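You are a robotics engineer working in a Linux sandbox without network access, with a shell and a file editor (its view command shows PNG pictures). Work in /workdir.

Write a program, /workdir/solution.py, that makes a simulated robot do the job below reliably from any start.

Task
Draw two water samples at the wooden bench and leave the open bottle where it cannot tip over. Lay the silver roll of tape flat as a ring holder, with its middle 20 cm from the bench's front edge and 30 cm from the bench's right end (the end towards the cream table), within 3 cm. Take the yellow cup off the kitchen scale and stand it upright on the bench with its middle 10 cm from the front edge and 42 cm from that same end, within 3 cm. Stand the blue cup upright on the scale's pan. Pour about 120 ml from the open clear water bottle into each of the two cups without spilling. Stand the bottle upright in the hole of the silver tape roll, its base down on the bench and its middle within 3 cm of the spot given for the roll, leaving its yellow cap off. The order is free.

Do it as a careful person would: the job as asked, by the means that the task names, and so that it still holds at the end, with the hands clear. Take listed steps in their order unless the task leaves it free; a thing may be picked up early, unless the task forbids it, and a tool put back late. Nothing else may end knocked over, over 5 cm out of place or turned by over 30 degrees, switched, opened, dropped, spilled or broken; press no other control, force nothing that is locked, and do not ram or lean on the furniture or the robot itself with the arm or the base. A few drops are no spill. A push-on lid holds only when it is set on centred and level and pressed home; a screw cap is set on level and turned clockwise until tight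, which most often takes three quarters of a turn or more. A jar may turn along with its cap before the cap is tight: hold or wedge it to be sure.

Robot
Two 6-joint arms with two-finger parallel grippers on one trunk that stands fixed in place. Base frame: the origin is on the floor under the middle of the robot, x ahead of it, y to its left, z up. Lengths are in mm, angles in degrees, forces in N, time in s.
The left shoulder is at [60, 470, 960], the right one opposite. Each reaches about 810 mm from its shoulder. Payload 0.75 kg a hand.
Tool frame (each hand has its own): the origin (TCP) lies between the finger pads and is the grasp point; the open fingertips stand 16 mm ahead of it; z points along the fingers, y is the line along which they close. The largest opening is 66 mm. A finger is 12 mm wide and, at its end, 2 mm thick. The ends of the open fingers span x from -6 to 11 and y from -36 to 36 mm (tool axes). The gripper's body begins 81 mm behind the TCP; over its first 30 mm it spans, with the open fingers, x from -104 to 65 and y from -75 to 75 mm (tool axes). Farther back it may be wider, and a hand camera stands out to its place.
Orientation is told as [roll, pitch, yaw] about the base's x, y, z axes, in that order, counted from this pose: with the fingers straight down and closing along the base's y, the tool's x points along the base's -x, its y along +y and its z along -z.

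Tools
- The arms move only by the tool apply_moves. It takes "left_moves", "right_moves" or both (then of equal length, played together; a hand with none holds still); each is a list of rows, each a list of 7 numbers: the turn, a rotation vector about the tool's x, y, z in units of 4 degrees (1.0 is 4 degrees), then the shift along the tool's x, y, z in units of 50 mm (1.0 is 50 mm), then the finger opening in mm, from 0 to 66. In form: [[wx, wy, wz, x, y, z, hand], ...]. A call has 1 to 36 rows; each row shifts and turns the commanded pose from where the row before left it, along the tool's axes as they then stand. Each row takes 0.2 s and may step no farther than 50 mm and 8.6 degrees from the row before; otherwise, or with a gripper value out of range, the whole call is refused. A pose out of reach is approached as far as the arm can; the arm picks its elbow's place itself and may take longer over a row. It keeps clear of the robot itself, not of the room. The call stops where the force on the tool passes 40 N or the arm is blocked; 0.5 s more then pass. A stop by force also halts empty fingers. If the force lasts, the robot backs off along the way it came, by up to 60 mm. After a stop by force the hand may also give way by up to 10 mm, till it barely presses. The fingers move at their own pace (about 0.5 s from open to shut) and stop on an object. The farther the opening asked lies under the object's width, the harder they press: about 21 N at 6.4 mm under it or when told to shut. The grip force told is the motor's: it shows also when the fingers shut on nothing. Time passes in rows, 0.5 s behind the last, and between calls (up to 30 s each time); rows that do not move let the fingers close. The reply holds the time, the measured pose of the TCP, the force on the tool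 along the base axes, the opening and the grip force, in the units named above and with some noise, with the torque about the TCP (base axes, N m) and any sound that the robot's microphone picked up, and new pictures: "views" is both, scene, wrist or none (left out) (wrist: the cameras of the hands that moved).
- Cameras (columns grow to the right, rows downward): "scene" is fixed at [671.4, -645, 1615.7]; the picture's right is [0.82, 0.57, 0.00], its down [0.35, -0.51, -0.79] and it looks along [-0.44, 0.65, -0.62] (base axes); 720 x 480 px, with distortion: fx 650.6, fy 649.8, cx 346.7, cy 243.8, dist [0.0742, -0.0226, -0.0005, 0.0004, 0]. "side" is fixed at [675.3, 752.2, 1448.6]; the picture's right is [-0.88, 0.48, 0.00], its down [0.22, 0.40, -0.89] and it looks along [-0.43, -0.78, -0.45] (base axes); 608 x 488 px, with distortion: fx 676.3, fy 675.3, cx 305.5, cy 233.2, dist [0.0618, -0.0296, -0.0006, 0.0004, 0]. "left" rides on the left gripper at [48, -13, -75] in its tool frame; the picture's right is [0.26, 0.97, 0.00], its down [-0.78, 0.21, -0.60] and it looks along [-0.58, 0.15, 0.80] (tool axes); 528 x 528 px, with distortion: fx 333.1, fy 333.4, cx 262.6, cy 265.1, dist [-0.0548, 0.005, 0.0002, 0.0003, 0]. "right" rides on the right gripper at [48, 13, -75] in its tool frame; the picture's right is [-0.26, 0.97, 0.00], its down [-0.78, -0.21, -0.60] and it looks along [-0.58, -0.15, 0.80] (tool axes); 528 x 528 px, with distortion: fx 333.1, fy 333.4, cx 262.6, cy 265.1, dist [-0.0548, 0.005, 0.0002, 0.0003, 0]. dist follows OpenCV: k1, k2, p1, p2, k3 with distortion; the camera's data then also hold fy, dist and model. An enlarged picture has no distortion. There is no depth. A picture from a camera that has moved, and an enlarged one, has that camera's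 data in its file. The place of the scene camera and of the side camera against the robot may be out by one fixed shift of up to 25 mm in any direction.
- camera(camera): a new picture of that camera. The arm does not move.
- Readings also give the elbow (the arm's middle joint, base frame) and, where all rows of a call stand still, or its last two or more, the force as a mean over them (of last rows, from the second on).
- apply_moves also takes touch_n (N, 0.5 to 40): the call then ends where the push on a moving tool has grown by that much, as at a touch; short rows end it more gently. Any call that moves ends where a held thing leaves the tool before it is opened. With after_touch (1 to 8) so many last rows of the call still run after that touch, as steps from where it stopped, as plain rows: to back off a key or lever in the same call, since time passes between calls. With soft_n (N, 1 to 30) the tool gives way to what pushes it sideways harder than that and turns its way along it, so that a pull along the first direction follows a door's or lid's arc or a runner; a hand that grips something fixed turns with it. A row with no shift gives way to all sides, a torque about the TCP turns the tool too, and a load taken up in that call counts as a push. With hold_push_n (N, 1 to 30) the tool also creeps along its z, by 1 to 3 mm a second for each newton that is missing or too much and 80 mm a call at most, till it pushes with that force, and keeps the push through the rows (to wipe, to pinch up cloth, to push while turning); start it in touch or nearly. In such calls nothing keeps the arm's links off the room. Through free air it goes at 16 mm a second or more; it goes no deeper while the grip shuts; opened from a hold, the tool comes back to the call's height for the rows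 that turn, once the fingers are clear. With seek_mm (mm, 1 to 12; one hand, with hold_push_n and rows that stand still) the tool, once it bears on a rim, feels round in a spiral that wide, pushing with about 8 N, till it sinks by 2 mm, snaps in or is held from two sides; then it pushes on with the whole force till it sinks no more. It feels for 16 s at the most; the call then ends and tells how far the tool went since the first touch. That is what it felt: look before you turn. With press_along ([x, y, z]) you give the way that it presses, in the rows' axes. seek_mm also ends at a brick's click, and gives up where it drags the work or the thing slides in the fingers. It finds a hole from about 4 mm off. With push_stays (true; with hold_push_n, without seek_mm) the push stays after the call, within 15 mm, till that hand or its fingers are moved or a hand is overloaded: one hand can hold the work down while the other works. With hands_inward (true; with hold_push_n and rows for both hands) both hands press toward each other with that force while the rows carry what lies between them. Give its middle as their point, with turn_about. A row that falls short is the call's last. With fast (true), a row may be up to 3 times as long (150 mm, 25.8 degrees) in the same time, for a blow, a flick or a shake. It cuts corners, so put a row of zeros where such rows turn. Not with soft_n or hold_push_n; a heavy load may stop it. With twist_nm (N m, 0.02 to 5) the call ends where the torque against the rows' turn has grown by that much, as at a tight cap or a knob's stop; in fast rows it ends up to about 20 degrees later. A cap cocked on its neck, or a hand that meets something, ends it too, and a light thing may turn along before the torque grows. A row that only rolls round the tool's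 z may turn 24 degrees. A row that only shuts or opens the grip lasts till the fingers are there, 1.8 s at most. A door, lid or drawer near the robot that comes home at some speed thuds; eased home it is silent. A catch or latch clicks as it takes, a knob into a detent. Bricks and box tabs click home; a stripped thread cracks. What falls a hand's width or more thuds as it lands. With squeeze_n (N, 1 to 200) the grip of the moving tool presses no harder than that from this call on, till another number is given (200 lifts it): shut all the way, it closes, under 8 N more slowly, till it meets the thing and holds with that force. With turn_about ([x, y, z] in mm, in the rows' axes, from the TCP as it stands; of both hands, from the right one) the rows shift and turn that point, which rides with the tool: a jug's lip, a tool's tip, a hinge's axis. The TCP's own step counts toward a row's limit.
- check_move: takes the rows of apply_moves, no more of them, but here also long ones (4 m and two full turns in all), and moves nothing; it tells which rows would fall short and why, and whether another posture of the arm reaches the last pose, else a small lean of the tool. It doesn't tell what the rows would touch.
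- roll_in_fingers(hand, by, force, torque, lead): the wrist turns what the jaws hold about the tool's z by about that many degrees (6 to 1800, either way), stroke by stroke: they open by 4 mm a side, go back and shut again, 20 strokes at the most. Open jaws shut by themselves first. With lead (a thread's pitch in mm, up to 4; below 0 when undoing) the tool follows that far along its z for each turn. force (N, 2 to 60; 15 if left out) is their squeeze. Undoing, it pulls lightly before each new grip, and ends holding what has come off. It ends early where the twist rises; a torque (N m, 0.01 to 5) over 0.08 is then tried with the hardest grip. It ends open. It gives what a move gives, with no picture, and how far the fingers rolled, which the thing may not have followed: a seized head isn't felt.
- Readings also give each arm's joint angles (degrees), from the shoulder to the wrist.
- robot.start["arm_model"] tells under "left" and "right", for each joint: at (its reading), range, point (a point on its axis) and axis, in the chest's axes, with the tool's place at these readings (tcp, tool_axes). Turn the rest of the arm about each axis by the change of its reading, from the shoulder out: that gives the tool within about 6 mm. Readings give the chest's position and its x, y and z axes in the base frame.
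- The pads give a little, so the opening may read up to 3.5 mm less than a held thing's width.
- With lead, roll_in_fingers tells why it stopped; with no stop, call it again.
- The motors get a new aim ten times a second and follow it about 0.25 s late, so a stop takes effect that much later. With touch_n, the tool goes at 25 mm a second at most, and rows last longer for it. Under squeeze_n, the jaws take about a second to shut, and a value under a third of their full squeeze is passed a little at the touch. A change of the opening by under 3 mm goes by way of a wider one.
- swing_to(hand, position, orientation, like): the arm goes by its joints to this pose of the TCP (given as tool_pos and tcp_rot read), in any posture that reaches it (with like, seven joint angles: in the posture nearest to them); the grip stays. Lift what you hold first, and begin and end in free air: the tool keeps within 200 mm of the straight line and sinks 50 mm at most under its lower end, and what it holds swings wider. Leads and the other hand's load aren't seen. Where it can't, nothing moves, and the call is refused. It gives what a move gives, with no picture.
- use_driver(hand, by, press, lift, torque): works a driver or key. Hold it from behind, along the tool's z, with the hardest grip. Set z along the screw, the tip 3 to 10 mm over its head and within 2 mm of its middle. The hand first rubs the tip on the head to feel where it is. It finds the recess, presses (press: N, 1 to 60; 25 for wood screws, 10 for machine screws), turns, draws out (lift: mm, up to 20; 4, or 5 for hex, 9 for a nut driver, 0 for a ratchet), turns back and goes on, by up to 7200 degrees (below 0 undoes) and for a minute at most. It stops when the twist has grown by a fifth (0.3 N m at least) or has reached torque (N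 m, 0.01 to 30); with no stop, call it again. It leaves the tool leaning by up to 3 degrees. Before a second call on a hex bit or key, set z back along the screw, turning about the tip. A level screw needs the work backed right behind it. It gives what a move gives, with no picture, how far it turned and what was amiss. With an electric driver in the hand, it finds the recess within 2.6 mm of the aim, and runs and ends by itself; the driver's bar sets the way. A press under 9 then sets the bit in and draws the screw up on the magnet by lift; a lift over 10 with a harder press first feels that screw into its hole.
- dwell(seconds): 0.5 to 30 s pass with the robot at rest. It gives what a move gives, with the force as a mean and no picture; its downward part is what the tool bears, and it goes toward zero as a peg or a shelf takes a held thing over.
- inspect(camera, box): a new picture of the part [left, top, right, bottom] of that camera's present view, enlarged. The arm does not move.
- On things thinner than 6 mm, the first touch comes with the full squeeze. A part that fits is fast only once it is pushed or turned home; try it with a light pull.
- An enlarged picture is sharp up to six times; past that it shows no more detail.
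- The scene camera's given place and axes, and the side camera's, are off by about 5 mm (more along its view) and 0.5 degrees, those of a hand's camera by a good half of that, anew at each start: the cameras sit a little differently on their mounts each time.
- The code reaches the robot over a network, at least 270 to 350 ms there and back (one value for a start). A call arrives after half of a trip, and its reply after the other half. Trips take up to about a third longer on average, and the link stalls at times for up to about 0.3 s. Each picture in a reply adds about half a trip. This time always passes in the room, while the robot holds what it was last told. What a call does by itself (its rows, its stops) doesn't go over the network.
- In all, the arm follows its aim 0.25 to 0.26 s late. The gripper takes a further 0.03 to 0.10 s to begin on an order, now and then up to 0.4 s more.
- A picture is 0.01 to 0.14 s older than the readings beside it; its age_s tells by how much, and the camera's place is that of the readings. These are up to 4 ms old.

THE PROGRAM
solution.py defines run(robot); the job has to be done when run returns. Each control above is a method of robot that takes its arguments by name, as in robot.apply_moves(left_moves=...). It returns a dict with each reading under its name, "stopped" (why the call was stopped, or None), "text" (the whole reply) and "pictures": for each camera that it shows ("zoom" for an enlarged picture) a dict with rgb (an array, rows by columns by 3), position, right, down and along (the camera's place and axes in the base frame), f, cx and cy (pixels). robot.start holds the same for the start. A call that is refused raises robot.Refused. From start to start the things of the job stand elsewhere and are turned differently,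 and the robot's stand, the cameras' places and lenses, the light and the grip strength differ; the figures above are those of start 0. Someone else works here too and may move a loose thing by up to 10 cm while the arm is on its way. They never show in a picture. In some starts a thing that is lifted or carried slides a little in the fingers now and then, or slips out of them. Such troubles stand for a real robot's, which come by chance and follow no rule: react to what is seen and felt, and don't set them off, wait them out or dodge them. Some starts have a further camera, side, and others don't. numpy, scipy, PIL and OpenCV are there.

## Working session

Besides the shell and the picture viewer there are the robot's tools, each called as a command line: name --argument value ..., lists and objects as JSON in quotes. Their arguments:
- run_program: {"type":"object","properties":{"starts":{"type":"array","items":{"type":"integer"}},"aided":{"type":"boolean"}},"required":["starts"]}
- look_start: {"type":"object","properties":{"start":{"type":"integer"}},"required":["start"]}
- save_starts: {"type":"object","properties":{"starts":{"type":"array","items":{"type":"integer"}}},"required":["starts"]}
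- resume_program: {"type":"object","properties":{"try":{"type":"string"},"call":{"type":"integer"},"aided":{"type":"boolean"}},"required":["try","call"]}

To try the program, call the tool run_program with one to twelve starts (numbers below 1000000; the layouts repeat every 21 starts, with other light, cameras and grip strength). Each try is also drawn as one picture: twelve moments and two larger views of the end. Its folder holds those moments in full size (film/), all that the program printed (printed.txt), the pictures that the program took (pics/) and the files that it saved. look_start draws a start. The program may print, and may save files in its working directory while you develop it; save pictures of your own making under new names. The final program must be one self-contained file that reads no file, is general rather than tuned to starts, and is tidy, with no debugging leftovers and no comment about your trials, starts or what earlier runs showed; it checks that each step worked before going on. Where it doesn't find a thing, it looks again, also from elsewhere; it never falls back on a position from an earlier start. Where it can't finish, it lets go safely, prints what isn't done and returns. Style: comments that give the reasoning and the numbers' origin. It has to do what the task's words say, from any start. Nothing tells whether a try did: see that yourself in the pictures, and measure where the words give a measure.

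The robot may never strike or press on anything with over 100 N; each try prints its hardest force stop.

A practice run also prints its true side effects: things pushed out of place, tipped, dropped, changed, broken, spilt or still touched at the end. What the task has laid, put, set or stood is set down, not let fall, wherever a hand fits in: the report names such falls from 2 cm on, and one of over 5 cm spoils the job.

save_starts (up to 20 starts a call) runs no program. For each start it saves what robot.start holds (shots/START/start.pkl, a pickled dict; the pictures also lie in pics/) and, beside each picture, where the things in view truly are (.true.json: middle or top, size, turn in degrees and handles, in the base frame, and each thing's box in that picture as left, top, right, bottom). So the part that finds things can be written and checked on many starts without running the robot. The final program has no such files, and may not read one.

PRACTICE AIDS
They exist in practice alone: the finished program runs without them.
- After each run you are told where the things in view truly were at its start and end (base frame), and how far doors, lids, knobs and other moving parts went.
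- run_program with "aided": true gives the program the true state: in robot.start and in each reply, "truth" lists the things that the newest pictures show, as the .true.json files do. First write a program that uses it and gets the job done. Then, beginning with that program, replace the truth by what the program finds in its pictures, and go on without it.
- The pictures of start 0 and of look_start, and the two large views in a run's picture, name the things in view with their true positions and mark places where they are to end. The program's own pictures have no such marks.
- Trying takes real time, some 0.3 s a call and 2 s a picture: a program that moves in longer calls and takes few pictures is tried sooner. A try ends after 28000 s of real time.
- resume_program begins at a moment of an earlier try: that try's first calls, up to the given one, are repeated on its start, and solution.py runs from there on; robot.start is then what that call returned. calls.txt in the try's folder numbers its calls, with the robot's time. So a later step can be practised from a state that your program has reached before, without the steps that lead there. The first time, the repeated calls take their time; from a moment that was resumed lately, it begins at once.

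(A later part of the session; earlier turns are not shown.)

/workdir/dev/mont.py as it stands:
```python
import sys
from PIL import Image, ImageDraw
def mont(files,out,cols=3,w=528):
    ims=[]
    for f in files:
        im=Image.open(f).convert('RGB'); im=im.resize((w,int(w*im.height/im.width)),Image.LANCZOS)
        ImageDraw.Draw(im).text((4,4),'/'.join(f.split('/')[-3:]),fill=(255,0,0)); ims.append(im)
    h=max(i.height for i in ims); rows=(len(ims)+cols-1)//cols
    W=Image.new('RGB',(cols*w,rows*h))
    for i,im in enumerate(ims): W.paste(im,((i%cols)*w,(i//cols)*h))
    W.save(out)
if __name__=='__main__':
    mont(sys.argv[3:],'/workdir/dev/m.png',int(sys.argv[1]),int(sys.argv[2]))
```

View /workdir/dev/m.png

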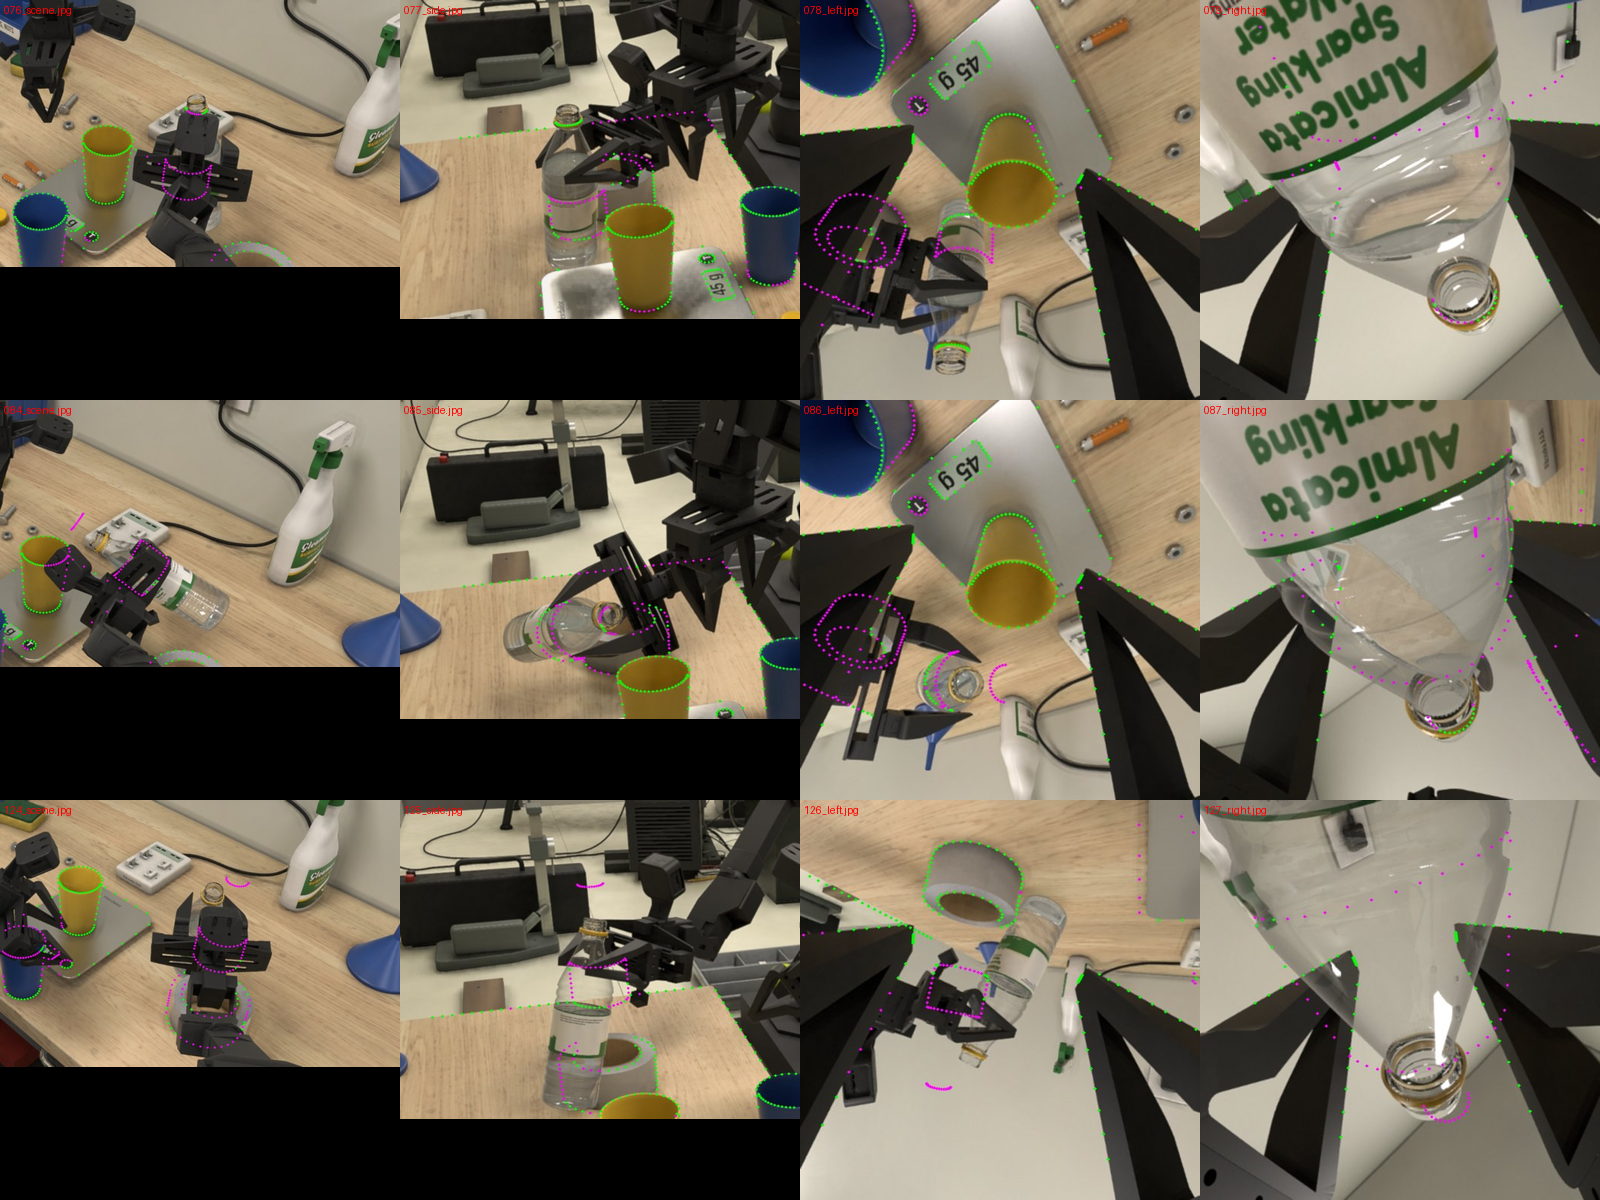

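```bash
cd /workdir; grep -H "STOPPED" runs/0*/log.txt | cut -c1-220 | tail -30; grep -H "slipped" runs/0[0-3]*/printed.txt | grep -v 035 | cut -c1-120
```

```text
runs/010_start1/log.txt:106   227s STOPPED stopped in row 27 (right hand): the force on the tool passed its limit at 40 N (the readings are from after the stop); the commanded pose is now the measured one
runs/020_start55/log.txt:113   269s STOPPED stopped in row 18 (right hand): the force on the tool passed its limit at 40 N (the readings are from after the stop); the commanded pose is now the measured one
runs/020_start66/log.txt:136   340s STOPPED stopped in row 14 (right hand): the force on the tool passed its limit at 40 N (the readings are from after the stop); the commanded pose is now the measured one
runs/020_start66/log.txt:177   451s STOPPED stopped in row 5 (right hand): the force on the tool passed its limit at 48 N (the readings are from after the stop); the commanded pose is now the measured one
runs/020_start66/log.txt:193   525s STOPPED stopped in row 6 (right hand): the force on the tool passed its limit at 40 N (the readings are from after the stop); the commanded pose is now the measured one
runs/020_start66/log.txt:203   564s STOPPED stopped in row 5 (right hand): the force on the tool passed its limit at 40 N (the readings are from after the stop); the commanded pose is now the measured one
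runs/020_start66/log.txt:218   622s STOPPED stopped in row 7 (right hand): the force on the tool passed its limit at 42 N (the readings are from after the stop); the commanded pose is now the measured one
runs/020_start66/log.txt:241   734s STOPPED stopped in row 5 (right hand): the force on the tool passed its limit at 43 N (the readings are from after the stop); the commanded pose is now the measured one
runs/020_start66/log.txt:249   776s STOPPED stopped in row 1 (right hand): the force on the tool passed its limit at 42 N (the readings are from after the stop); the commanded pose is now the measured one
runs/020_start66/log.txt:264   834s STOPPED stopped in row 18 (right hand): the force on the tool passed its limit at 40 N (the readings are from after the stop); the commanded pose is now the measured one
runs/020_start66/log.txt:274   898s STOPPED stopped in row 20 (right hand): the force on the tool passed its limit at 40 N (the readings are from after the stop); the commanded pose is now the measured one
runs/028_start453/log.txt: 41    84s STOPPED stopped in row 14 (right hand): the held thing left the tool; the commanded pose is now the measured one
runs/031_start500/log.txt:150   265s STOPPED stopped in row 6 (left hand): the force on the tool passed its limit at 40 N (the readings are from after the stop); the commanded pose is now the measured one
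runs/012_start23/printed.txt:Going back a step: the roll has slipped.
runs/016_start13/printed.txt:Going back a step: the roll has slipped.
runs/016_start13/printed.txt:Going back a step: the yellow cup has slipped.
runs/020_start57/printed.txt:Going back a step: the roll has slipped.
runs/024_start403/printed.txt:Going back a step: the roll has slipped.
runs/025_start412/printed.txt:Going back a step: the roll has slipped.
runs/026_start444/printed.txt:Going back a step: the bottle has slipped.
runs/026_start444/printed.txt:Stopped: the bottle has slipped.
runs/028_start453/printed.txt:Going back a step: the roll has slipped.
runs/028_start455/printed.txt:Going back a step: the roll has slipped.
runs/030_start510/printed.txt:Going back a step: the yellow cup has slipped.
runs/031_start506/printed.txt:Going back a step: the bottle has slipped.
runs/034_start530/printed.txt:Going back a step: the bottle has slipped.
```

```bash
cd /workdir; cat dev/p1_geom.py | sed -n 1,110p; grep -n "def round_outline" -A60 dev/p2_vision.py
```

```text
"""Draw two water samples and stand the open bottle in the tape roll.

The right hand moves the tape roll and handles the bottle; the left hand moves the cups and
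watches the pouring. Each cup is filled while it stands on the kitchen scale, so that the
display tells how much went in. All places come from outlines fitted to the pictures; the same
fit calibrates the cameras and the arms' joints as the work goes on.

Units: mm, degrees, grams, seconds. A pose is a pair (position, matrix of axes as columns).
"""
import contextlib
import copy
import functools
import itertools
import math

import cv2
import numpy as np
from scipy.linalg import block_diag
from scipy.spatial.transform import Rotation

# ---------------------------------------------------------------------------------------------
# The job, from the task's words. Spots are (from the front edge, from the right end).
# ---------------------------------------------------------------------------------------------
TAPE_SPOT = (200.0, 300.0)
YELLOW_SPOT = (100.0, 420.0)
SAMPLE = 120.0

# ---------------------------------------------------------------------------------------------
# Sizes of the things, measured in pictures. Heights count from a thing's own foot.
# ---------------------------------------------------------------------------------------------
BENCH_Z = 900.0
CUP_FOOT_R, CUP_RIM_R, CUP_INNER_R, CUP_H = 28.4, 36.2, 34.5, 99.5
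CUP_TAPER = math.degrees(math.atan2(CUP_RIM_R - CUP_FOOT_R, CUP_H))
TAPE_R, TAPE_HOLE_R, TAPE_H = 57.4, 38.0, 48.3
TAPE_CORE_R = 40.7                      # where the silver meets the brown cardboard core
BOTTLE_R, BOTTLE_H = 32.3, 213.0
LABEL_FOOT, LABEL_TOP = 62.9, 111.6     # the label's green band and its thin green line
RING_R, RING_H = 14.0, 199.0            # the yellow ring that the cap left on the neck
LIP_R = 11.0
SCALE_HALF, SCALE_H = (110.0, 85.0), 18.0
PAN_MIDDLE = (18.0, 0.0)                # these three in the scale's axes, from its middle
DISPLAY_MIDDLE, DISPLAY_HALF = (-86.4, 0.0), (12.1, 30.0)
TARE_MIDDLE, TARE_R = (-86.4, -55.0), 9.3

# What each thing fills, as stacked cylinders (radius, bottom, top).
SOLIDS = {
    "tape": [(TAPE_R, 0, TAPE_H)],
    "yellow": [(32.5, 0, 50), (CUP_RIM_R, 50, CUP_H)],
    "blue": [(32.5, 0, 50), (CUP_RIM_R, 50, CUP_H)],
    "bottle": [(BOTTLE_R, 0, 152), (27, 152, 168), (22, 168, 182), (17, 182, BOTTLE_H)],
}
LOOSE = tuple(SOLIDS)

# Balls (x, y, z, radius in the tool's axes) that cover the gripper as described and as seen in
# the fixed cameras. A finger's y counts from its pad, the hand camera's toward its own side.
OPEN = 66.0
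FINGER_BALLS = np.array([(3, 1, 13, 5), (2, 5, 0, 9), (0, 10, -20, 15), (-3, 15, -42, 20),
                         (-3, 17, -62, 22.0)])
BODY_BALLS = np.array([(0, -52, -88, 28), (0, 0, -88, 30), (0, 52, -88, 28), (-48, 0, -110, 30),
                       (-78, 0, -110, 30), (0, 0, -125, 38), (0, 0, -165, 38.0)])
HAND_CAMERA_R, LINK_R = 20.0, 38.0

# ---------------------------------------------------------------------------------------------
# Geometry
# ---------------------------------------------------------------------------------------------
UP = np.array([0.0, 0.0, 1.0])
FINGERS_DOWN = np.diag([-1.0, 1.0, -1.0])   # the tool's axes at roll = pitch = yaw = 0


class Mishap(Exception):
    """A hand lost a thing, missed it or was stopped: the step is worth another try."""

    def __init__(self, hand, words):
        super().__init__(words)
        self.hand = hand


class Trouble(Exception):
    """A step can't be done."""


def best_of(options):
    """The (rating, ...) tuple with the highest rating."""
    return max(options, key=lambda option: option[0])


def norm(v):
    return np.linalg.norm(v, axis=-1)


def unit(v):
    return v / np.maximum(norm(v), 1e-9)[..., None]


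def ramp(x, low, high):
    """0 at low, 1 at high, linear between."""
    return np.clip((x - low) / (high - low), 0, 1)


def wrap(angle):
    return (angle + 180) % 360 - 180


def turn(vector):
    """The rotation matrix of a rotation vector in degrees."""
    return cv2.Rodrigues(np.radians(np.asarray(vector, float)))[0]


def turn_between(before, after):
    """The rotation vector, in base axes, that takes one set of axes to another."""
142:def round_outline(name, pose, eye, pinched):
143-    """The marks of a cup, the roll or the bottle; pose[0] may hold many places at once.
144-
145-    pinched tells that the eye is on the hand that holds the thing.
146-    """
147-    foot, axis = pose[0][..., None, :], pose[1][:, 2]
148-    height = (eye - foot) @ axis
149-    away = eye - foot - height[..., None] * axis
150-    toward = unit(away)
151-    aside = np.cross(axis, toward)
152-    spread = np.linspace(-0.92, 0.92, 16)
153-
154-    def at(angle, r, h):
155-        """A point of the thing; angle is in radians from the side that faces the camera."""
156-        angle, r, h = (np.asarray(v, float)[..., None] for v in (angle, r, h))
157-        return foot + r * (np.cos(angle) * toward + np.sin(angle) * aside) + h * axis
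158-
159-    def arc(colour, angle, r, h, inside, **more):
160-        return Mark(colour, at(angle, r, h), at(angle + 0.02, r, h), inside, **more)
161-
162-    def flanks(colour, r0, h0, r1, h1, close=False):
163-        slope = (r1 - r0) / (h1 - h0)
164-        graze = np.arccos(np.clip((r0 + slope * (height - h0)) / (norm(away) + 1e-6), -1, 1))
165-        angle = graze * np.repeat([-1, 1], 8)
166-        h = np.tile(np.linspace(h0 + 3, h1 - 5, 8), 2)
167-        r = r0 + slope * (h - h0)
168-        return graze, Mark(colour, at(angle, r, h), at(angle, r + slope, h + 1), at(0, 0, h),
169-                           valid=graze > 0.5, close=close)  # it is out of sight from overhead
170-
171-    if name == "bottle":
172-        # From close by, the label's far side shows through the water as a paler band along its
173-        # foot. From afar, a white date stamp blurs into that edge.
174-        close = norm(away).max() < 100
175-        graze, sides = flanks(None, BOTTLE_R, LABEL_FOOT, BOTTLE_R, LABEL_TOP, close)
176-        near = 0.9 * graze * spread
177-        side_on = norm(away) - BOTTLE_R > 0.4 * abs(height - LABEL_TOP)  # end-on, the label fades
178-        return [sides,
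179-                arc("deep green" if close else "green", near, BOTTLE_R, LABEL_FOOT,
180-                    at(near, BOTTLE_R, LABEL_TOP), slack=0.3 if close else 1.0, valid=side_on,
181-                    close=close),
182-                arc("green", near, BOTTLE_R, LABEL_TOP, foot, is_line=True, valid=side_on),
183-                arc("ring", 1.6 * spread, RING_R, RING_H, foot, is_line=True, slack=0.6)]
184-    colour, r0, h0, r1, h1 = (("silver", TAPE_R, 0, TAPE_R, TAPE_H) if name == "tape" else
185-                              (name, CUP_FOOT_R, 1.4, CUP_RIM_R, CUP_H))
186-    graze, sides = flanks(colour, r0, h0, r1, h1)
187-    near, far = graze * spread, np.pi + (np.pi - graze) * spread
188-    middle = at(0, 0, h1 / 2)
189-    marks = [sides,
190-             arc(colour, np.where(height > h0, near, far), r0, h0, middle, slack=0.7,
191-                 valid=graze > 0.5),
192-             arc(colour, np.where(height > h1, far, near), r1, h1, middle,
193-                 valid=not pinched or name == "tape")]  # a finger hides a cup's far rim
194-    if name == "tape":
195-        circle = np.linspace(0, 2 * np.pi, 24, endpoint=False)
196-        marks.append(arc(colour, circle, TAPE_CORE_R, TAPE_H, at(circle, TAPE_R, TAPE_H)))
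197-    else:   # from close by, little shows of a cup but the near rim against its dark inside
198-        marks.append(arc(None, graze * np.linspace(-0.9, 0.9, 24), CUP_INNER_R, CUP_H, middle,
199-                         slack=0.7, valid=(graze > 0.5) & (height > h1)
200-                         & (np.hypot(norm(away), height - h1) < 110)))
201-    return marks
202-
```

```bash
cd /workdir; for r in 016_start13 031_start506 034_start530 028_start453 025_start412; do echo == $r; grep -B9 "has slipped" runs/$r/log.txt | grep -vE "check (left|right) \[(left|right)\]" | cut -c1-170 | tail -22; done
```

```text
== 016_start13
 19    67s   move right [ 368. -226.  934.]y46d88 err[-0.  -1.  -0.8] 0.4deg q[ 38   9 103   0  66  -9] F14
 20    69s   grip right 0 -> 17.4
 20    69s   best_yaw -> 34.55
 21    71s   move right [ 368. -227.  951.]y43d87 err[-0.3  0.3 -1.2] 0.3deg q[ 38   8 102   1  69  -9] F11
 24    71s   fit [right,scene,side] seen tape,yellow,blue,bottle,scale,bench  tape@[ 3.8 49.  35.5] foot[ 333.1 -192.4  919.4] lean1.1
 24    71s   route -> [[ 370. -225.  955.]y43d87,[ 426. -231.  955.]y27d87,[ 482. -237.  955.]y9d87,[ 482. -237.  953.]y9d87]
 25    79s   move right [ 482. -237.  953.]y9d87 err[-0.5  0.3 -6.7] 0.8deg q[29 23 77  0 77 -7] F9
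 28    79s   fit [right,scene,side] seen yellow,blue,bottle,scale,bench MISSED ['tape']  
 28    79s   fit [right,scene,side] seen tape tape=[ 456.9 -195.6  900.5] tape@[ 2.6 46.4 43.2] foot[ 456.9 -195.6  900.5] lean1.0
 28    79s MISHAP right the roll has slipped
--
130   281s   move left [ 480.   94. 1010.]y-53d58 err[-0.8 -0.7 -3.3] 0.5deg q[ 40  21  77   8  52 -10] F8
131   283s   move left [ 480.   94. 1010.]y-53d58 err[-1.1  0.8 -1.6] 0.4deg q[40 21 76  9 52 -9] F14
132   285s   grip left 0 -> 4.6
132   285s   best_yaw -> -61.74
133   287s   move left [ 482.   94. 1029.]y-53d57 err[1.3 2.  1. ] 1.0deg q[40 21 74  8 54 -9] F11
134   289s   move left [ 482.   94. 1029.]y-53d57 err[-3.4 -0.6 -5.1] 0.6deg q[40 20 74  9 55 -9] F13
135   291s   move left [ 482.   94. 1029.]y-53d57 err[0.1 0.9 0.7] 0.3deg q[40 21 74  8 54 -8] F9
138   291s   fit [left,scene,side] seen tape,yellow,blue,scale,bench MISSED ['bottle']  yellow@[ 58.7 -26.4  95.1] foot[459.4  67.7 918.1] lean0.4
138   291s   search bottle 0.12 [ 454.3 -197.8  900. ]
138   291s MISHAP left the yellow cup has slipped
== 031_start506
 73   137s   fit [left,scene,side] seen blue,bottle,scale,bench  bottle@[103.5  -2.5   6. ] foot[ 513.9 -139.8  900.4] lean0.9
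 73   137s   search yellow 0.57 [448.3  13.5 918. ]
 73   137s   fit [left,scene,side] seen yellow yellow=[448.4  13.5 918. ] 
 74   137s   fit [left] seen scale scale=[450.7  13.5 900. ] 
 74   137s   weigh -> 45
 75   142s   move right [ 513. -139. 1019.]y20d4 err[-10.9  -2.8   1.1] 1.0deg q[ 44  16 113  40 -45 -23] F5
 78   142s   seat bottle 27 13 29 45 45 10 29 13 29 of 63 
 78   142s   fit [right,scene,side] seen tape,yellow,blue,bottle,scale,bench  bottle@[127.7  -2.6   9.8] foot[ 515.3 -141.1  899.8] lean0.1
 78   142s MISHAP right the bottle has slipped
== 034_start530
 65   138s   fit [left,scene] seen tape,blue,bottle,scale  bottle@[102.6  -0.1   4.4] foot[545.9 -35.4 900.3] lean0.4
 65   138s   search yellow 0.51 [501.9 116.1 918. ]
 65   138s   fit [left,scene] seen yellow yellow=[501.5 116.4 918. ] 
 66   138s   fit [left] seen scale scale=[503.9 116.1 900. ] 
 66   138s   weigh -> 45
 67   143s   move right [ 548.  -34. 1019.]y26d4 err[-10.7  -1.6  -0.6] 0.8deg q[ 50  30  89  43 -35 -38] F9
 69   143s   seat bottle 24 13 27 25 41 7 27 27 28 of 57 
 69   143s   fit [right,scene] seen tape,yellow,blue,bottle,scale  bottle@[126.7  -0.5  11.4] foot[550.1 -34.1 900.4] lean0.8
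 69   143s MISHAP right the bottle has slipped
== 028_start453
 41    84s STOPPED stopped in row 14 (right hand): the held thing left the tool; the commanded pose is now the measured one
 41    84s MISHAP right stopped in row 14 (right hand): the held thing left the tool; the commanded pose is now the measured one
 42    85s >> recover right
 43    87s   move right [ 484. -186.  982.]y9d88 err[ 0.2 -0.5  0.1] 0.2deg q[32 31 61  3 90 -8] F18
 46    87s   seat tape 2 2 1 0 1 2 2 3 6 of 5 UNSEATED
 46    87s   fit [right,scene,side] seen yellow,blue,bottle,scale,bench MISSED ['tape']  
 46    87s   fit [right] seen  MISSED ['tape'] tape=[ 449.4 -155.9  948.8] 
 46    87s   fit [right,scene,side] seen tape tape=[ 440.6 -165.7  900.2] tape@[24.1 46.4 79.7] foot[ 440.6 -165.7  900.2] lean0.6
 46    87s MISHAP right the roll has slipped
== 025_start412
 35   104s   move right [ 397. -129.  950.]y69d88 err[-0.1 -0.3 -1.1] 0.4deg q[ 45  24  78   1  76 -23] F11
 38   104s   seat tape 11 11 11 11 11 11 11 10 11 of 12 UNSEATED
 38   104s   fit [right,scene,side] seen tape,yellow,blue,bottle,scale,bench  tape@[ 2.  47.3 34.1] foot[ 353.7 -111.7  917.5] lean0.9
 38   104s   route -> [[ 397. -130.  952.]y69d88,[ 406. -208.  952.]y54d88,[ 479. -237.  952.]y33d89,[ 479. -237.  950.]y33d89]
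 39   113s   move right [ 479. -237.  950.]y33d89 err[-2.6 -1.9 -3.7] 0.6deg q[29 24 76  0 77 -7] F7
 42   113s   seat tape 8 10 9 7 16 10 9 10 10 of 10 
 42   113s   fit [right,scene,side] seen tape,yellow,blue,bottle,scale,bench  tape@[ 1.5 45.6 56.2] foot[ 454.8 -201.1  895.7] lean1.9
 42   113s MISHAP right the roll has slipped
```

```bash
cd /workdir; cat dev/lreplay.py dev/batch.py dev/mk.sh dev/bad.sh; wc -l dev/mock.py; grep -h "seat bottle" runs/03[34]*/log.txt | awk '{m=0; for(i=5;i<=13;i++) if($i>m) m=$i; printf "%.2f\n", m/$15}' | sort -n | awk '{a[NR]=$1} END{print NR, a[1],a[2],a[3],a[5],a[10],a[int(NR/4)],a[int(NR/2)],a[NR]}'; grep -c UNSEATED runs/03[34]*/log.txt | grep -v :0;  grep -h UNSEATED runs/03[34]*/log.txt runs/02[45]*/log.txt
```

```text
#!/usr/bin/env python3
"""lreplay.py RUN [UPTO]: lenient replay of the present code (moves are matched by where they end) -> dev/rp/RUN/ ; env SUB='a=>b;;c=>d'"""
import sys,os,build,shutil,copy,numpy as np
M=('apply_moves','swing_to'); hand=lambda kw:kw.get('hand') or list(kw)[0][:-6]
def prepare(name,upto=10**6,draw=True):
    s=build.dev(f"DEV.update(replay='/workdir/runs/{name}/calls.pkl',upto={upto},draw={draw})")
    for x in filter(None,os.environ.get('SUB','').split(';;')):
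        a,b=x.split('=>'); assert a in s,a; s=s.replace(a,b)
    out=f'/workdir/dev/rp/{name}'; shutil.rmtree(out,True); os.makedirs(out); open(out+'/src.py','w').write(s)
    g={}; exec(compile(s,out+'/src.py','exec'),g)
    R,A=g['Rec'],g['Arm']; ga=R.__getattr__
    def upto_(n):
        r=g['REC']
        while r.n<n:
            r.n+=1; o=r.old[r.n][2]
            if not isinstance(o,str): g['JOB'].world.note(o); r.t=o['time_s']
    def ahead():
        r=g['REC']; i=r.n+1
        while i<len(r.old) and r.old[i][0] in M: yield i,r.old[i]; i+=1
    def opening(kw): return None if 'hand' in kw else list(kw.values())[0][-1][6]
    def goto(a,pose):
        w=a.world; keep=w.joints[a.hand],w.read[a.hand]
        d=lambda:g['norm'](a.pose()[0]-pose[0])+2*g['norm'](g['turn_between'](a.pose()[1],pose[1]))
        opts=[(d()+1,g['REC'].n)]
        for i,(n,kw,r) in ahead():
            if isinstance(r,str) or hand(kw)!=a.hand: continue
            if opening(kw) not in (None,a.opening): break
            w.joints[a.hand]=np.array(r[a.hand+'_joint angles'])[[0,1,3,4,5,6]]; w.read[a.hand]=g['read_pose'](r,a.hand); opts.append((d(),i))
        w.joints[a.hand],w.read[a.hand]=keep; upto_(min(opts)[1])
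    def grip(a,o):
        a.opening=float(o)
        for i,(n,kw,r) in ahead():
            if hand(kw)==a.hand and opening(kw)==o: upto_(i); break
        g['say']('  grip',a.hand,o,a.world.opening[a.hand],a.pose()[0])
    def roll(a,by,speed):
        for i,(n,kw,r) in ahead():
            if hand(kw)==a.hand: upto_(i)
    A.move=lambda a,*p,**k:goto(a,p[-1]); A.swing=A.travel=goto; A.settle=lambda a,p,*r:goto(a,p); A.grip=grip; A.roll=roll
    def lenient(self,name):
        def c(**kw):
            upto_(max([i for i,_ in ahead()]+[self.n])); return ga(self,name)(**kw)
        return c
    R.__getattr__=lenient
    return g,out
def replay(name,upto=10**6,draw=True):
    g,out=prepare(name,upto,draw); g['run'](None,out); return g
if __name__=='__main__': replay(sys.argv[1],int(sys.argv[2]) if len(sys.argv)>2 else 10**6)
#!/usr/bin/env python3
"""batch.py PATTERN...: lenient replays, one line each"""
import sys,glob,re,os,io,contextlib,lreplay
from multiprocessing import Pool
def one(name):
    with contextlib.redirect_stdout(io.StringIO()) as o: g=lreplay.replay(name,draw=bool(os.environ.get('DRAW')))
    t=open(f'/workdir/dev/rp/{name}/log.txt').read(); R=g['REC']
    ev=[f'{l.split()[0]}:{k}' + (''.join(re.findall(r"'(\w\w)",l)) if k=='MISSED' else '') for l in t.splitlines() for k in('MISSED','BAD','REALIGNED','UNSEATED','MISHAP','DIVERGES','Traceback') if k in l]
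    return f'{name} {R.n}/{len(R.old)-1} '+' '.join(ev)+' '+re.search(r'END cpu (\d+)',t).group(0)
if __name__=='__main__':
    ds=[d.split('/')[-1] for p in sys.argv[1:] for d in sorted(glob.glob('/workdir/runs/'+p))]
    with Pool(2,maxtasksperchild=1) as p:
        for l in p.imap(one,ds): print(l,flush=True)
#!/bin/bash
# mk.sh A B SEED : mock on two cores, short output
m=$(( ($1+$2)/2 )); python3 mock.py $1 $m $3 > /tmp/m0.txt & python3 mock.py $m $2 $3 > /tmp/m1.txt; wait
cat /tmp/m0.txt /tmp/m1.txt | sed -E 's/ y-?[0-9]+e[0-9]+w-?[0-9]+//g; s/ W[1-9][0-9]*//g; s/ cpu[0-9]+//' | cut -c1-300
# the last events before each trouble, and clearances under 0
sh short.sh 5000 | python3 -c "
import sys,re
n=0
for l in sys.stdin:
    n+=1; m=re.search('trouble|TROUBLE|Error',l); neg=re.search(r'#\S+-\d| E[rl]\.',l) or re.search(r' wr[0-5] ',l)
    if m: print(l.split()[0],'FAIL' if 'TROUBLE' in l or 'Error' in l else 'ok', l[max(m.start()-${1:-150},0):m.start()+${2:-130}].strip())
    elif neg: print(l.split()[0],'tight',l[max(neg.start()-70,0):neg.start()+50].strip())
print(n,'runs')"
114 dev/mock.py
241 0.71 0.72 0.74 0.75 0.77 0.82 0.85 0.98
runs/033_start512/log.txt:2
runs/033_start513/log.txt:2
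runs/033_start514/log.txt:2
runs/033_start515/log.txt:2
runs/033_start516/log.txt:2
runs/033_start517/log.txt:1
runs/033_start518/log.txt:2
runs/033_start519/log.txt:2
runs/033_start520/log.txt:2
runs/033_start521/log.txt:2
runs/033_start522/log.txt:2
runs/033_start527/log.txt:2
runs/034_start523/log.txt:2
runs/034_start524/log.txt:2
runs/034_start525/log.txt:2
runs/034_start526/log.txt:1
runs/034_start529/log.txt:2
runs/034_start530/log.txt:2
runs/034_start531/log.txt:2
runs/034_start542/log.txt:2
runs/034_start548/log.txt:1
runs/034_start557/log.txt:3
 30    68s   seat tape 9 9 10 10 8 6 9 9 9 of 10 UNSEATED
 34    75s   seat tape 9 8 7 6 5 8 7 8 8 of 12 UNSEATED
 29    66s   seat tape 9 9 9 9 8 9 9 9 9 of 9 UNSEATED
 33    73s   seat tape 7 8 7 6 3 8 7 9 7 of 9 UNSEATED
 30    66s   seat tape 10 10 10 11 8 10 10 9 10 of 10 UNSEATED
 34    72s   seat tape 8 9 7 9 7 9 7 9 7 of 9 UNSEATED
 30    65s   seat tape 9 8 9 8 7 8 9 10 8 of 11 UNSEATED
 34    71s   seat tape 10 12 10 8 7 12 10 9 11 of 14 UNSEATED
 29    65s   seat tape 9 7 9 8 7 7 9 9 7 of 11 UNSEATED
 33    70s   seat tape 9 8 9 7 4 8 9 9 9 of 10 UNSEATED
 30    69s   seat tape 9 9 9 9 10 9 10 9 9 of 9 UNSEATED
 29    63s   seat tape 12 11 12 12 12 11 12 12 12 of 12 UNSEATED
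 33    69s   seat tape 10 9 10 11 3 8 10 10 10 of 10 UNSEATED
 29    64s   seat tape 10 10 10 10 7 10 8 10 9 of 10 UNSEATED
 33    69s   seat tape 8 9 10 7 3 9 10 9 10 of 11 UNSEATED
 31    70s   seat tape 8 6 7 8 4 8 7 6 5 of 9 UNSEATED
 35    77s   seat tape 9 10 6 6 4 9 5 7 7 of 9 UNSEATED
 29    64s   seat tape 11 11 11 11 11 11 11 11 9 of 11 UNSEATED
 33    69s   seat tape 9 7 7 5 4 7 7 9 8 of 9 UNSEATED
 29    65s   seat tape 12 10 12 10 12 10 12 13 13 of 12 UNSEATED
 33    72s   seat tape 11 10 11 9 4 10 11 12 11 of 12 UNSEATED
 37    74s   seat tape 10 10 10 11 7 6 10 9 9 of 11 UNSEATED
 41    78s   seat tape 7 7 6 6 4 7 6 7 6 of 9 UNSEATED
 25    63s   seat tape 9 9 10 10 9 7 10 10 7 of 10 UNSEATED
 28    68s   seat tape 6 7 6 7 6 6 6 7 6 of 8 UNSEATED
 27    64s   seat tape 8 8 8 7 6 8 8 9 8 of 8 UNSEATED
 30    69s   seat tape 9 7 8 6 5 9 9 8 9 of 9 UNSEATED
 26    62s   seat tape 14 13 12 12 11 13 12 13 13 of 14 UNSEATED
 29    67s   seat tape 11 11 11 8 15 8 11 10 12 of 12 UNSEATED
 25    60s   seat tape 11 10 11 10 6 10 11 10 11 of 11 UNSEATED
 27    66s   seat tape 11 11 12 11 2 12 11 11 11 of 11 UNSEATED
 30    72s   seat tape 12 12 12 6 3 11 12 11 12 of 12 UNSEATED
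 31    70s   seat tape 6 6 5 6 3 5 6 5 7 of 8 UNSEATED
 34    76s   seat tape 7 4 8 6 2 5 8 8 7 of 7 UNSEATED
 25    60s   seat tape 12 8 11 10 12 9 11 9 11 of 12 UNSEATED
 28    66s   seat tape 10 11 10 8 8 11 10 11 11 of 12 UNSEATED
 31    68s   seat tape 12 8 12 12 12 9 12 12 12 of 12 UNSEATED
 34    73s   seat tape 12 12 12 10 3 12 12 12 12 of 12 UNSEATED
 30    68s   seat tape 11 9 11 9 6 9 11 12 11 of 14 UNSEATED
 25    60s   seat tape 11 10 11 10 4 10 11 10 10 of 11 UNSEATED
 28    64s   seat tape 9 10 9 8 3 10 9 7 10 of 10 UNSEATED
163   291s   seat blue 15 9 14 1 3 13 14 12 9 of 23 UNSEATED
 27    80s   seat tape 11 11 10 9 9 11 10 10 11 11 of 11 UNSEATED
 25    75s   seat tape 9 9 9 11 5 9 9 10 8 8 of 8 UNSEATED
 28    81s   seat tape 9 9 10 8 3 9 9 10 9 9 of 9 UNSEATED
 26    77s   seat tape 7 7 7 6 19 6 7 8 6 4 of 7 UNSEATED
 27    80s   seat tape 10 10 10 10 7 9 10 10 10 10 of 10 UNSEATED
 30    87s   seat tape 8 6 8 7 6 6 7 9 8 8 of 11 UNSEATED
 25    76s   seat tape 11 10 12 12 7 10 12 11 11 11 of 12 UNSEATED
 28    83s   seat tape 15 14 15 8 5 13 15 13 14 15 of 16 UNSEATED
 25    78s   seat tape 8 9 9 10 5 8 9 11 8 9 of 10 UNSEATED
 28    86s   seat tape 12 11 11 8 15 10 11 8 11 12 of 12 UNSEATED
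 26    80s   seat tape 10 10 10 8 9 10 10 11 10 10 of 10 UNSEATED
 29    88s   seat tape 12 12 12 8 7 12 11 12 12 12 of 14 UNSEATED
 25    78s   seat tape 11 9 11 9 7 9 9 9 9 11 of 11 UNSEATED
 28    86s   seat tape 11 11 12 8 12 10 12 10 11 12 of 13 UNSEATED
 26    79s   seat tape 9 8 8 7 8 8 9 10 8 9 of 9 UNSEATED
 27    79s   seat tape 13 6 12 10 7 8 12 13 9 13 of 14 UNSEATED
 30    86s   seat tape 8 8 7 6 5 8 8 8 9 8 of 10 UNSEATED
 38   104s   seat tape 11 11 11 11 11 11 11 10 11 of 12 UNSEATED
 30    88s   seat tape 10 9 11 11 8 9 11 10 10 of 11 UNSEATED
 34    97s   seat tape 10 10 9 8 3 10 8 9 11 of 10 UNSEATED
 30    89s   seat tape 9 11 9 9 10 11 9 9 9 of 10 UNSEATED
 34    97s   seat tape 11 11 11 7 4 11 11 10 11 of 11 UNSEATED
 29    87s   seat tape 7 9 9 8 6 8 9 9 8 of 9 UNSEATED
 33    96s   seat tape 9 8 6 5 5 8 6 8 8 of 9 UNSEATED
 29    85s   seat tape 11 12 11 11 12 12 11 12 11 of 11 UNSEATED
 33    93s   seat tape 11 12 11 7 6 12 11 11 10 of 14 UNSEATED
 29    86s   seat tape 12 12 11 11 7 12 11 11 12 of 12 UNSEATED
 33    94s   seat tape 13 12 10 8 16 12 10 12 11 of 14 UNSEATED
 29    87s   seat tape 9 6 10 10 9 6 9 9 8 of 9 UNSEATED
 33    95s   seat tape 11 7 11 11 5 6 11 8 9 of 12 UNSEATED
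 39   105s   seat tape 9 10 12 14 12 11 13 14 10 of 12 UNSEATED
 43   115s   seat tape 13 14 9 8 2 14 9 14 11 of 17 UNSEATED
 30    89s   seat tape 10 9 10 11 9 9 10 6 11 of 10 UNSEATED
 34    97s   seat tape 10 9 10 7 3 10 10 10 10 of 10 UNSEATED
 30    90s   seat tape 12 11 11 11 11 11 11 11 11 of 12 UNSEATED
 34    99s   seat tape 14 13 14 11 13 13 14 13 14 of 14 UNSEATED
 37   102s   seat tape 14 14 14 13 13 14 14 15 12 of 16 UNSEATED
 41   111s   seat tape 9 12 9 8 7 12 9 12 9 of 13 UNSEATED
```

```bash
cd /workdir; for r in 443 447 451 455; do echo == $r; grep -B6 "\[scene,side\] ye.*REALIGNED" runs/035_start$r/log.txt | head -7| cut -c1-170; done; cd runs; python3 ../dev/mont.py 4 400 035_start443/ov/156_left.jpg 035_start447/ov/191_left.jpg 035_start451/ov/200_left.jpg 035_start455/ov/153_left.jpg 035_start452/ov/245_left.jpg 035_start452/ov/252_left.jpg 035_start452/ov/256_left.jpg 035_start444/ov/148_left.jpg
```

```text
== 443
152   253s >> recover left
153   256s   move left [ 457.   -4. 1058.]y-60d54 err[-3.9 -3.7 -4.8] 0.7deg q[46 30 52 12 64 -8] F29
156   256s   seat yellow 21 15 23 18 23 18 24 25 17 of 23 
156   256s   check left [left] bo10/10,sc5/5  
156   256s   fit [left,scene,side] seen tape,blue,bottle,scale,bench MISSED ['yellow']  
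156   256s   fit [left] seen yellow yellow=[430.6 -25.  972.4] yellow@[ 54.5 -23.5  77.4] foot[430.6 -25.  972.4] lean3.3
156   256s   check left [scene,side] ye4/67 -> ye65/67  REALIGNED [ 17.6 -21.3 -52.4]
== 447
187   307s   route -> [[ 425.  -39. 1054.]y-58d54,[ 424.  -44. 1054.]y-61d55,[ 422.  -50. 1054.]y-64d56,[ 422.  -50. 1010.]y-64d56]
188   312s   move left [ 422.  -50. 1010.]y-64d56 err[-2.9  1.6 -4.8] 0.5deg q[52 35 54 12 56 -6] F32
191   312s   seat yellow 9 11 18 19 5 9 18 13 10 of 23 
191   312s   check left [left] sc2/2,be2/2  
191   312s   fit [left,scene,side] seen tape,blue,bottle,scale,bench MISSED ['yellow']  
191   312s   fit [left] seen yellow yellow=[397.4 -58.5 920. ] yellow@[ 59.6 -21.   77.1] foot[397.4 -58.5 920. ] lean2.5
191   312s   check left [scene,side] ye9/69 -> ye59/61  REALIGNED [ 19.  -11.7 -19. ]
== 451
196   318s >> recover left
197   320s   move left [ 424.  -14. 1041.]y-63d59 err[-3.1  0.6 -3.6] 0.5deg q[51 31 53  6 63 -4] F20
200   320s   seat yellow 18 14 12 14 14 16 20 15 19 of 27 
200   320s   check left [left] ta7/8,sc3/3  
200   320s   fit [left,scene,side] seen tape,blue,bottle,scale MISSED ['yellow']  
200   320s   fit [left] seen yellow yellow=[401.5 -33.8 949.9] yellow@[ 48.6 -24.6  85.4] foot[401.5 -33.8 949.9] lean1.1
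200   320s   check left [scene,side] ye16/69 -> ye83/83  REALIGNED [ -4.2   2.2 -52.5]
== 455
149   259s >> recover left
150   262s   move left [ 384.  -47. 1052.]y-59d57 err[-1.7 -1.6 -2. ] 0.4deg q[59 31 53 -1 62 -2] F10
153   262s   seat yellow 17 12 24 23 12 12 19 18 10 of 28 
153   262s   check left [left] ta8/11,sc3/3  
153   262s   fit [left,scene,side] seen tape,blue,bottle,scale,bench MISSED ['yellow']  
153   262s   fit [left] seen yellow yellow=[358.8 -82.1 954.6] yellow@[ 40.4 -38.8  93.1] foot[358.8 -82.1 954.6] lean10.6
153   262s   check left [scene,side] ye13/58 -> ye51/51  REALIGNED [-17.4   6.5 -52.2]
```

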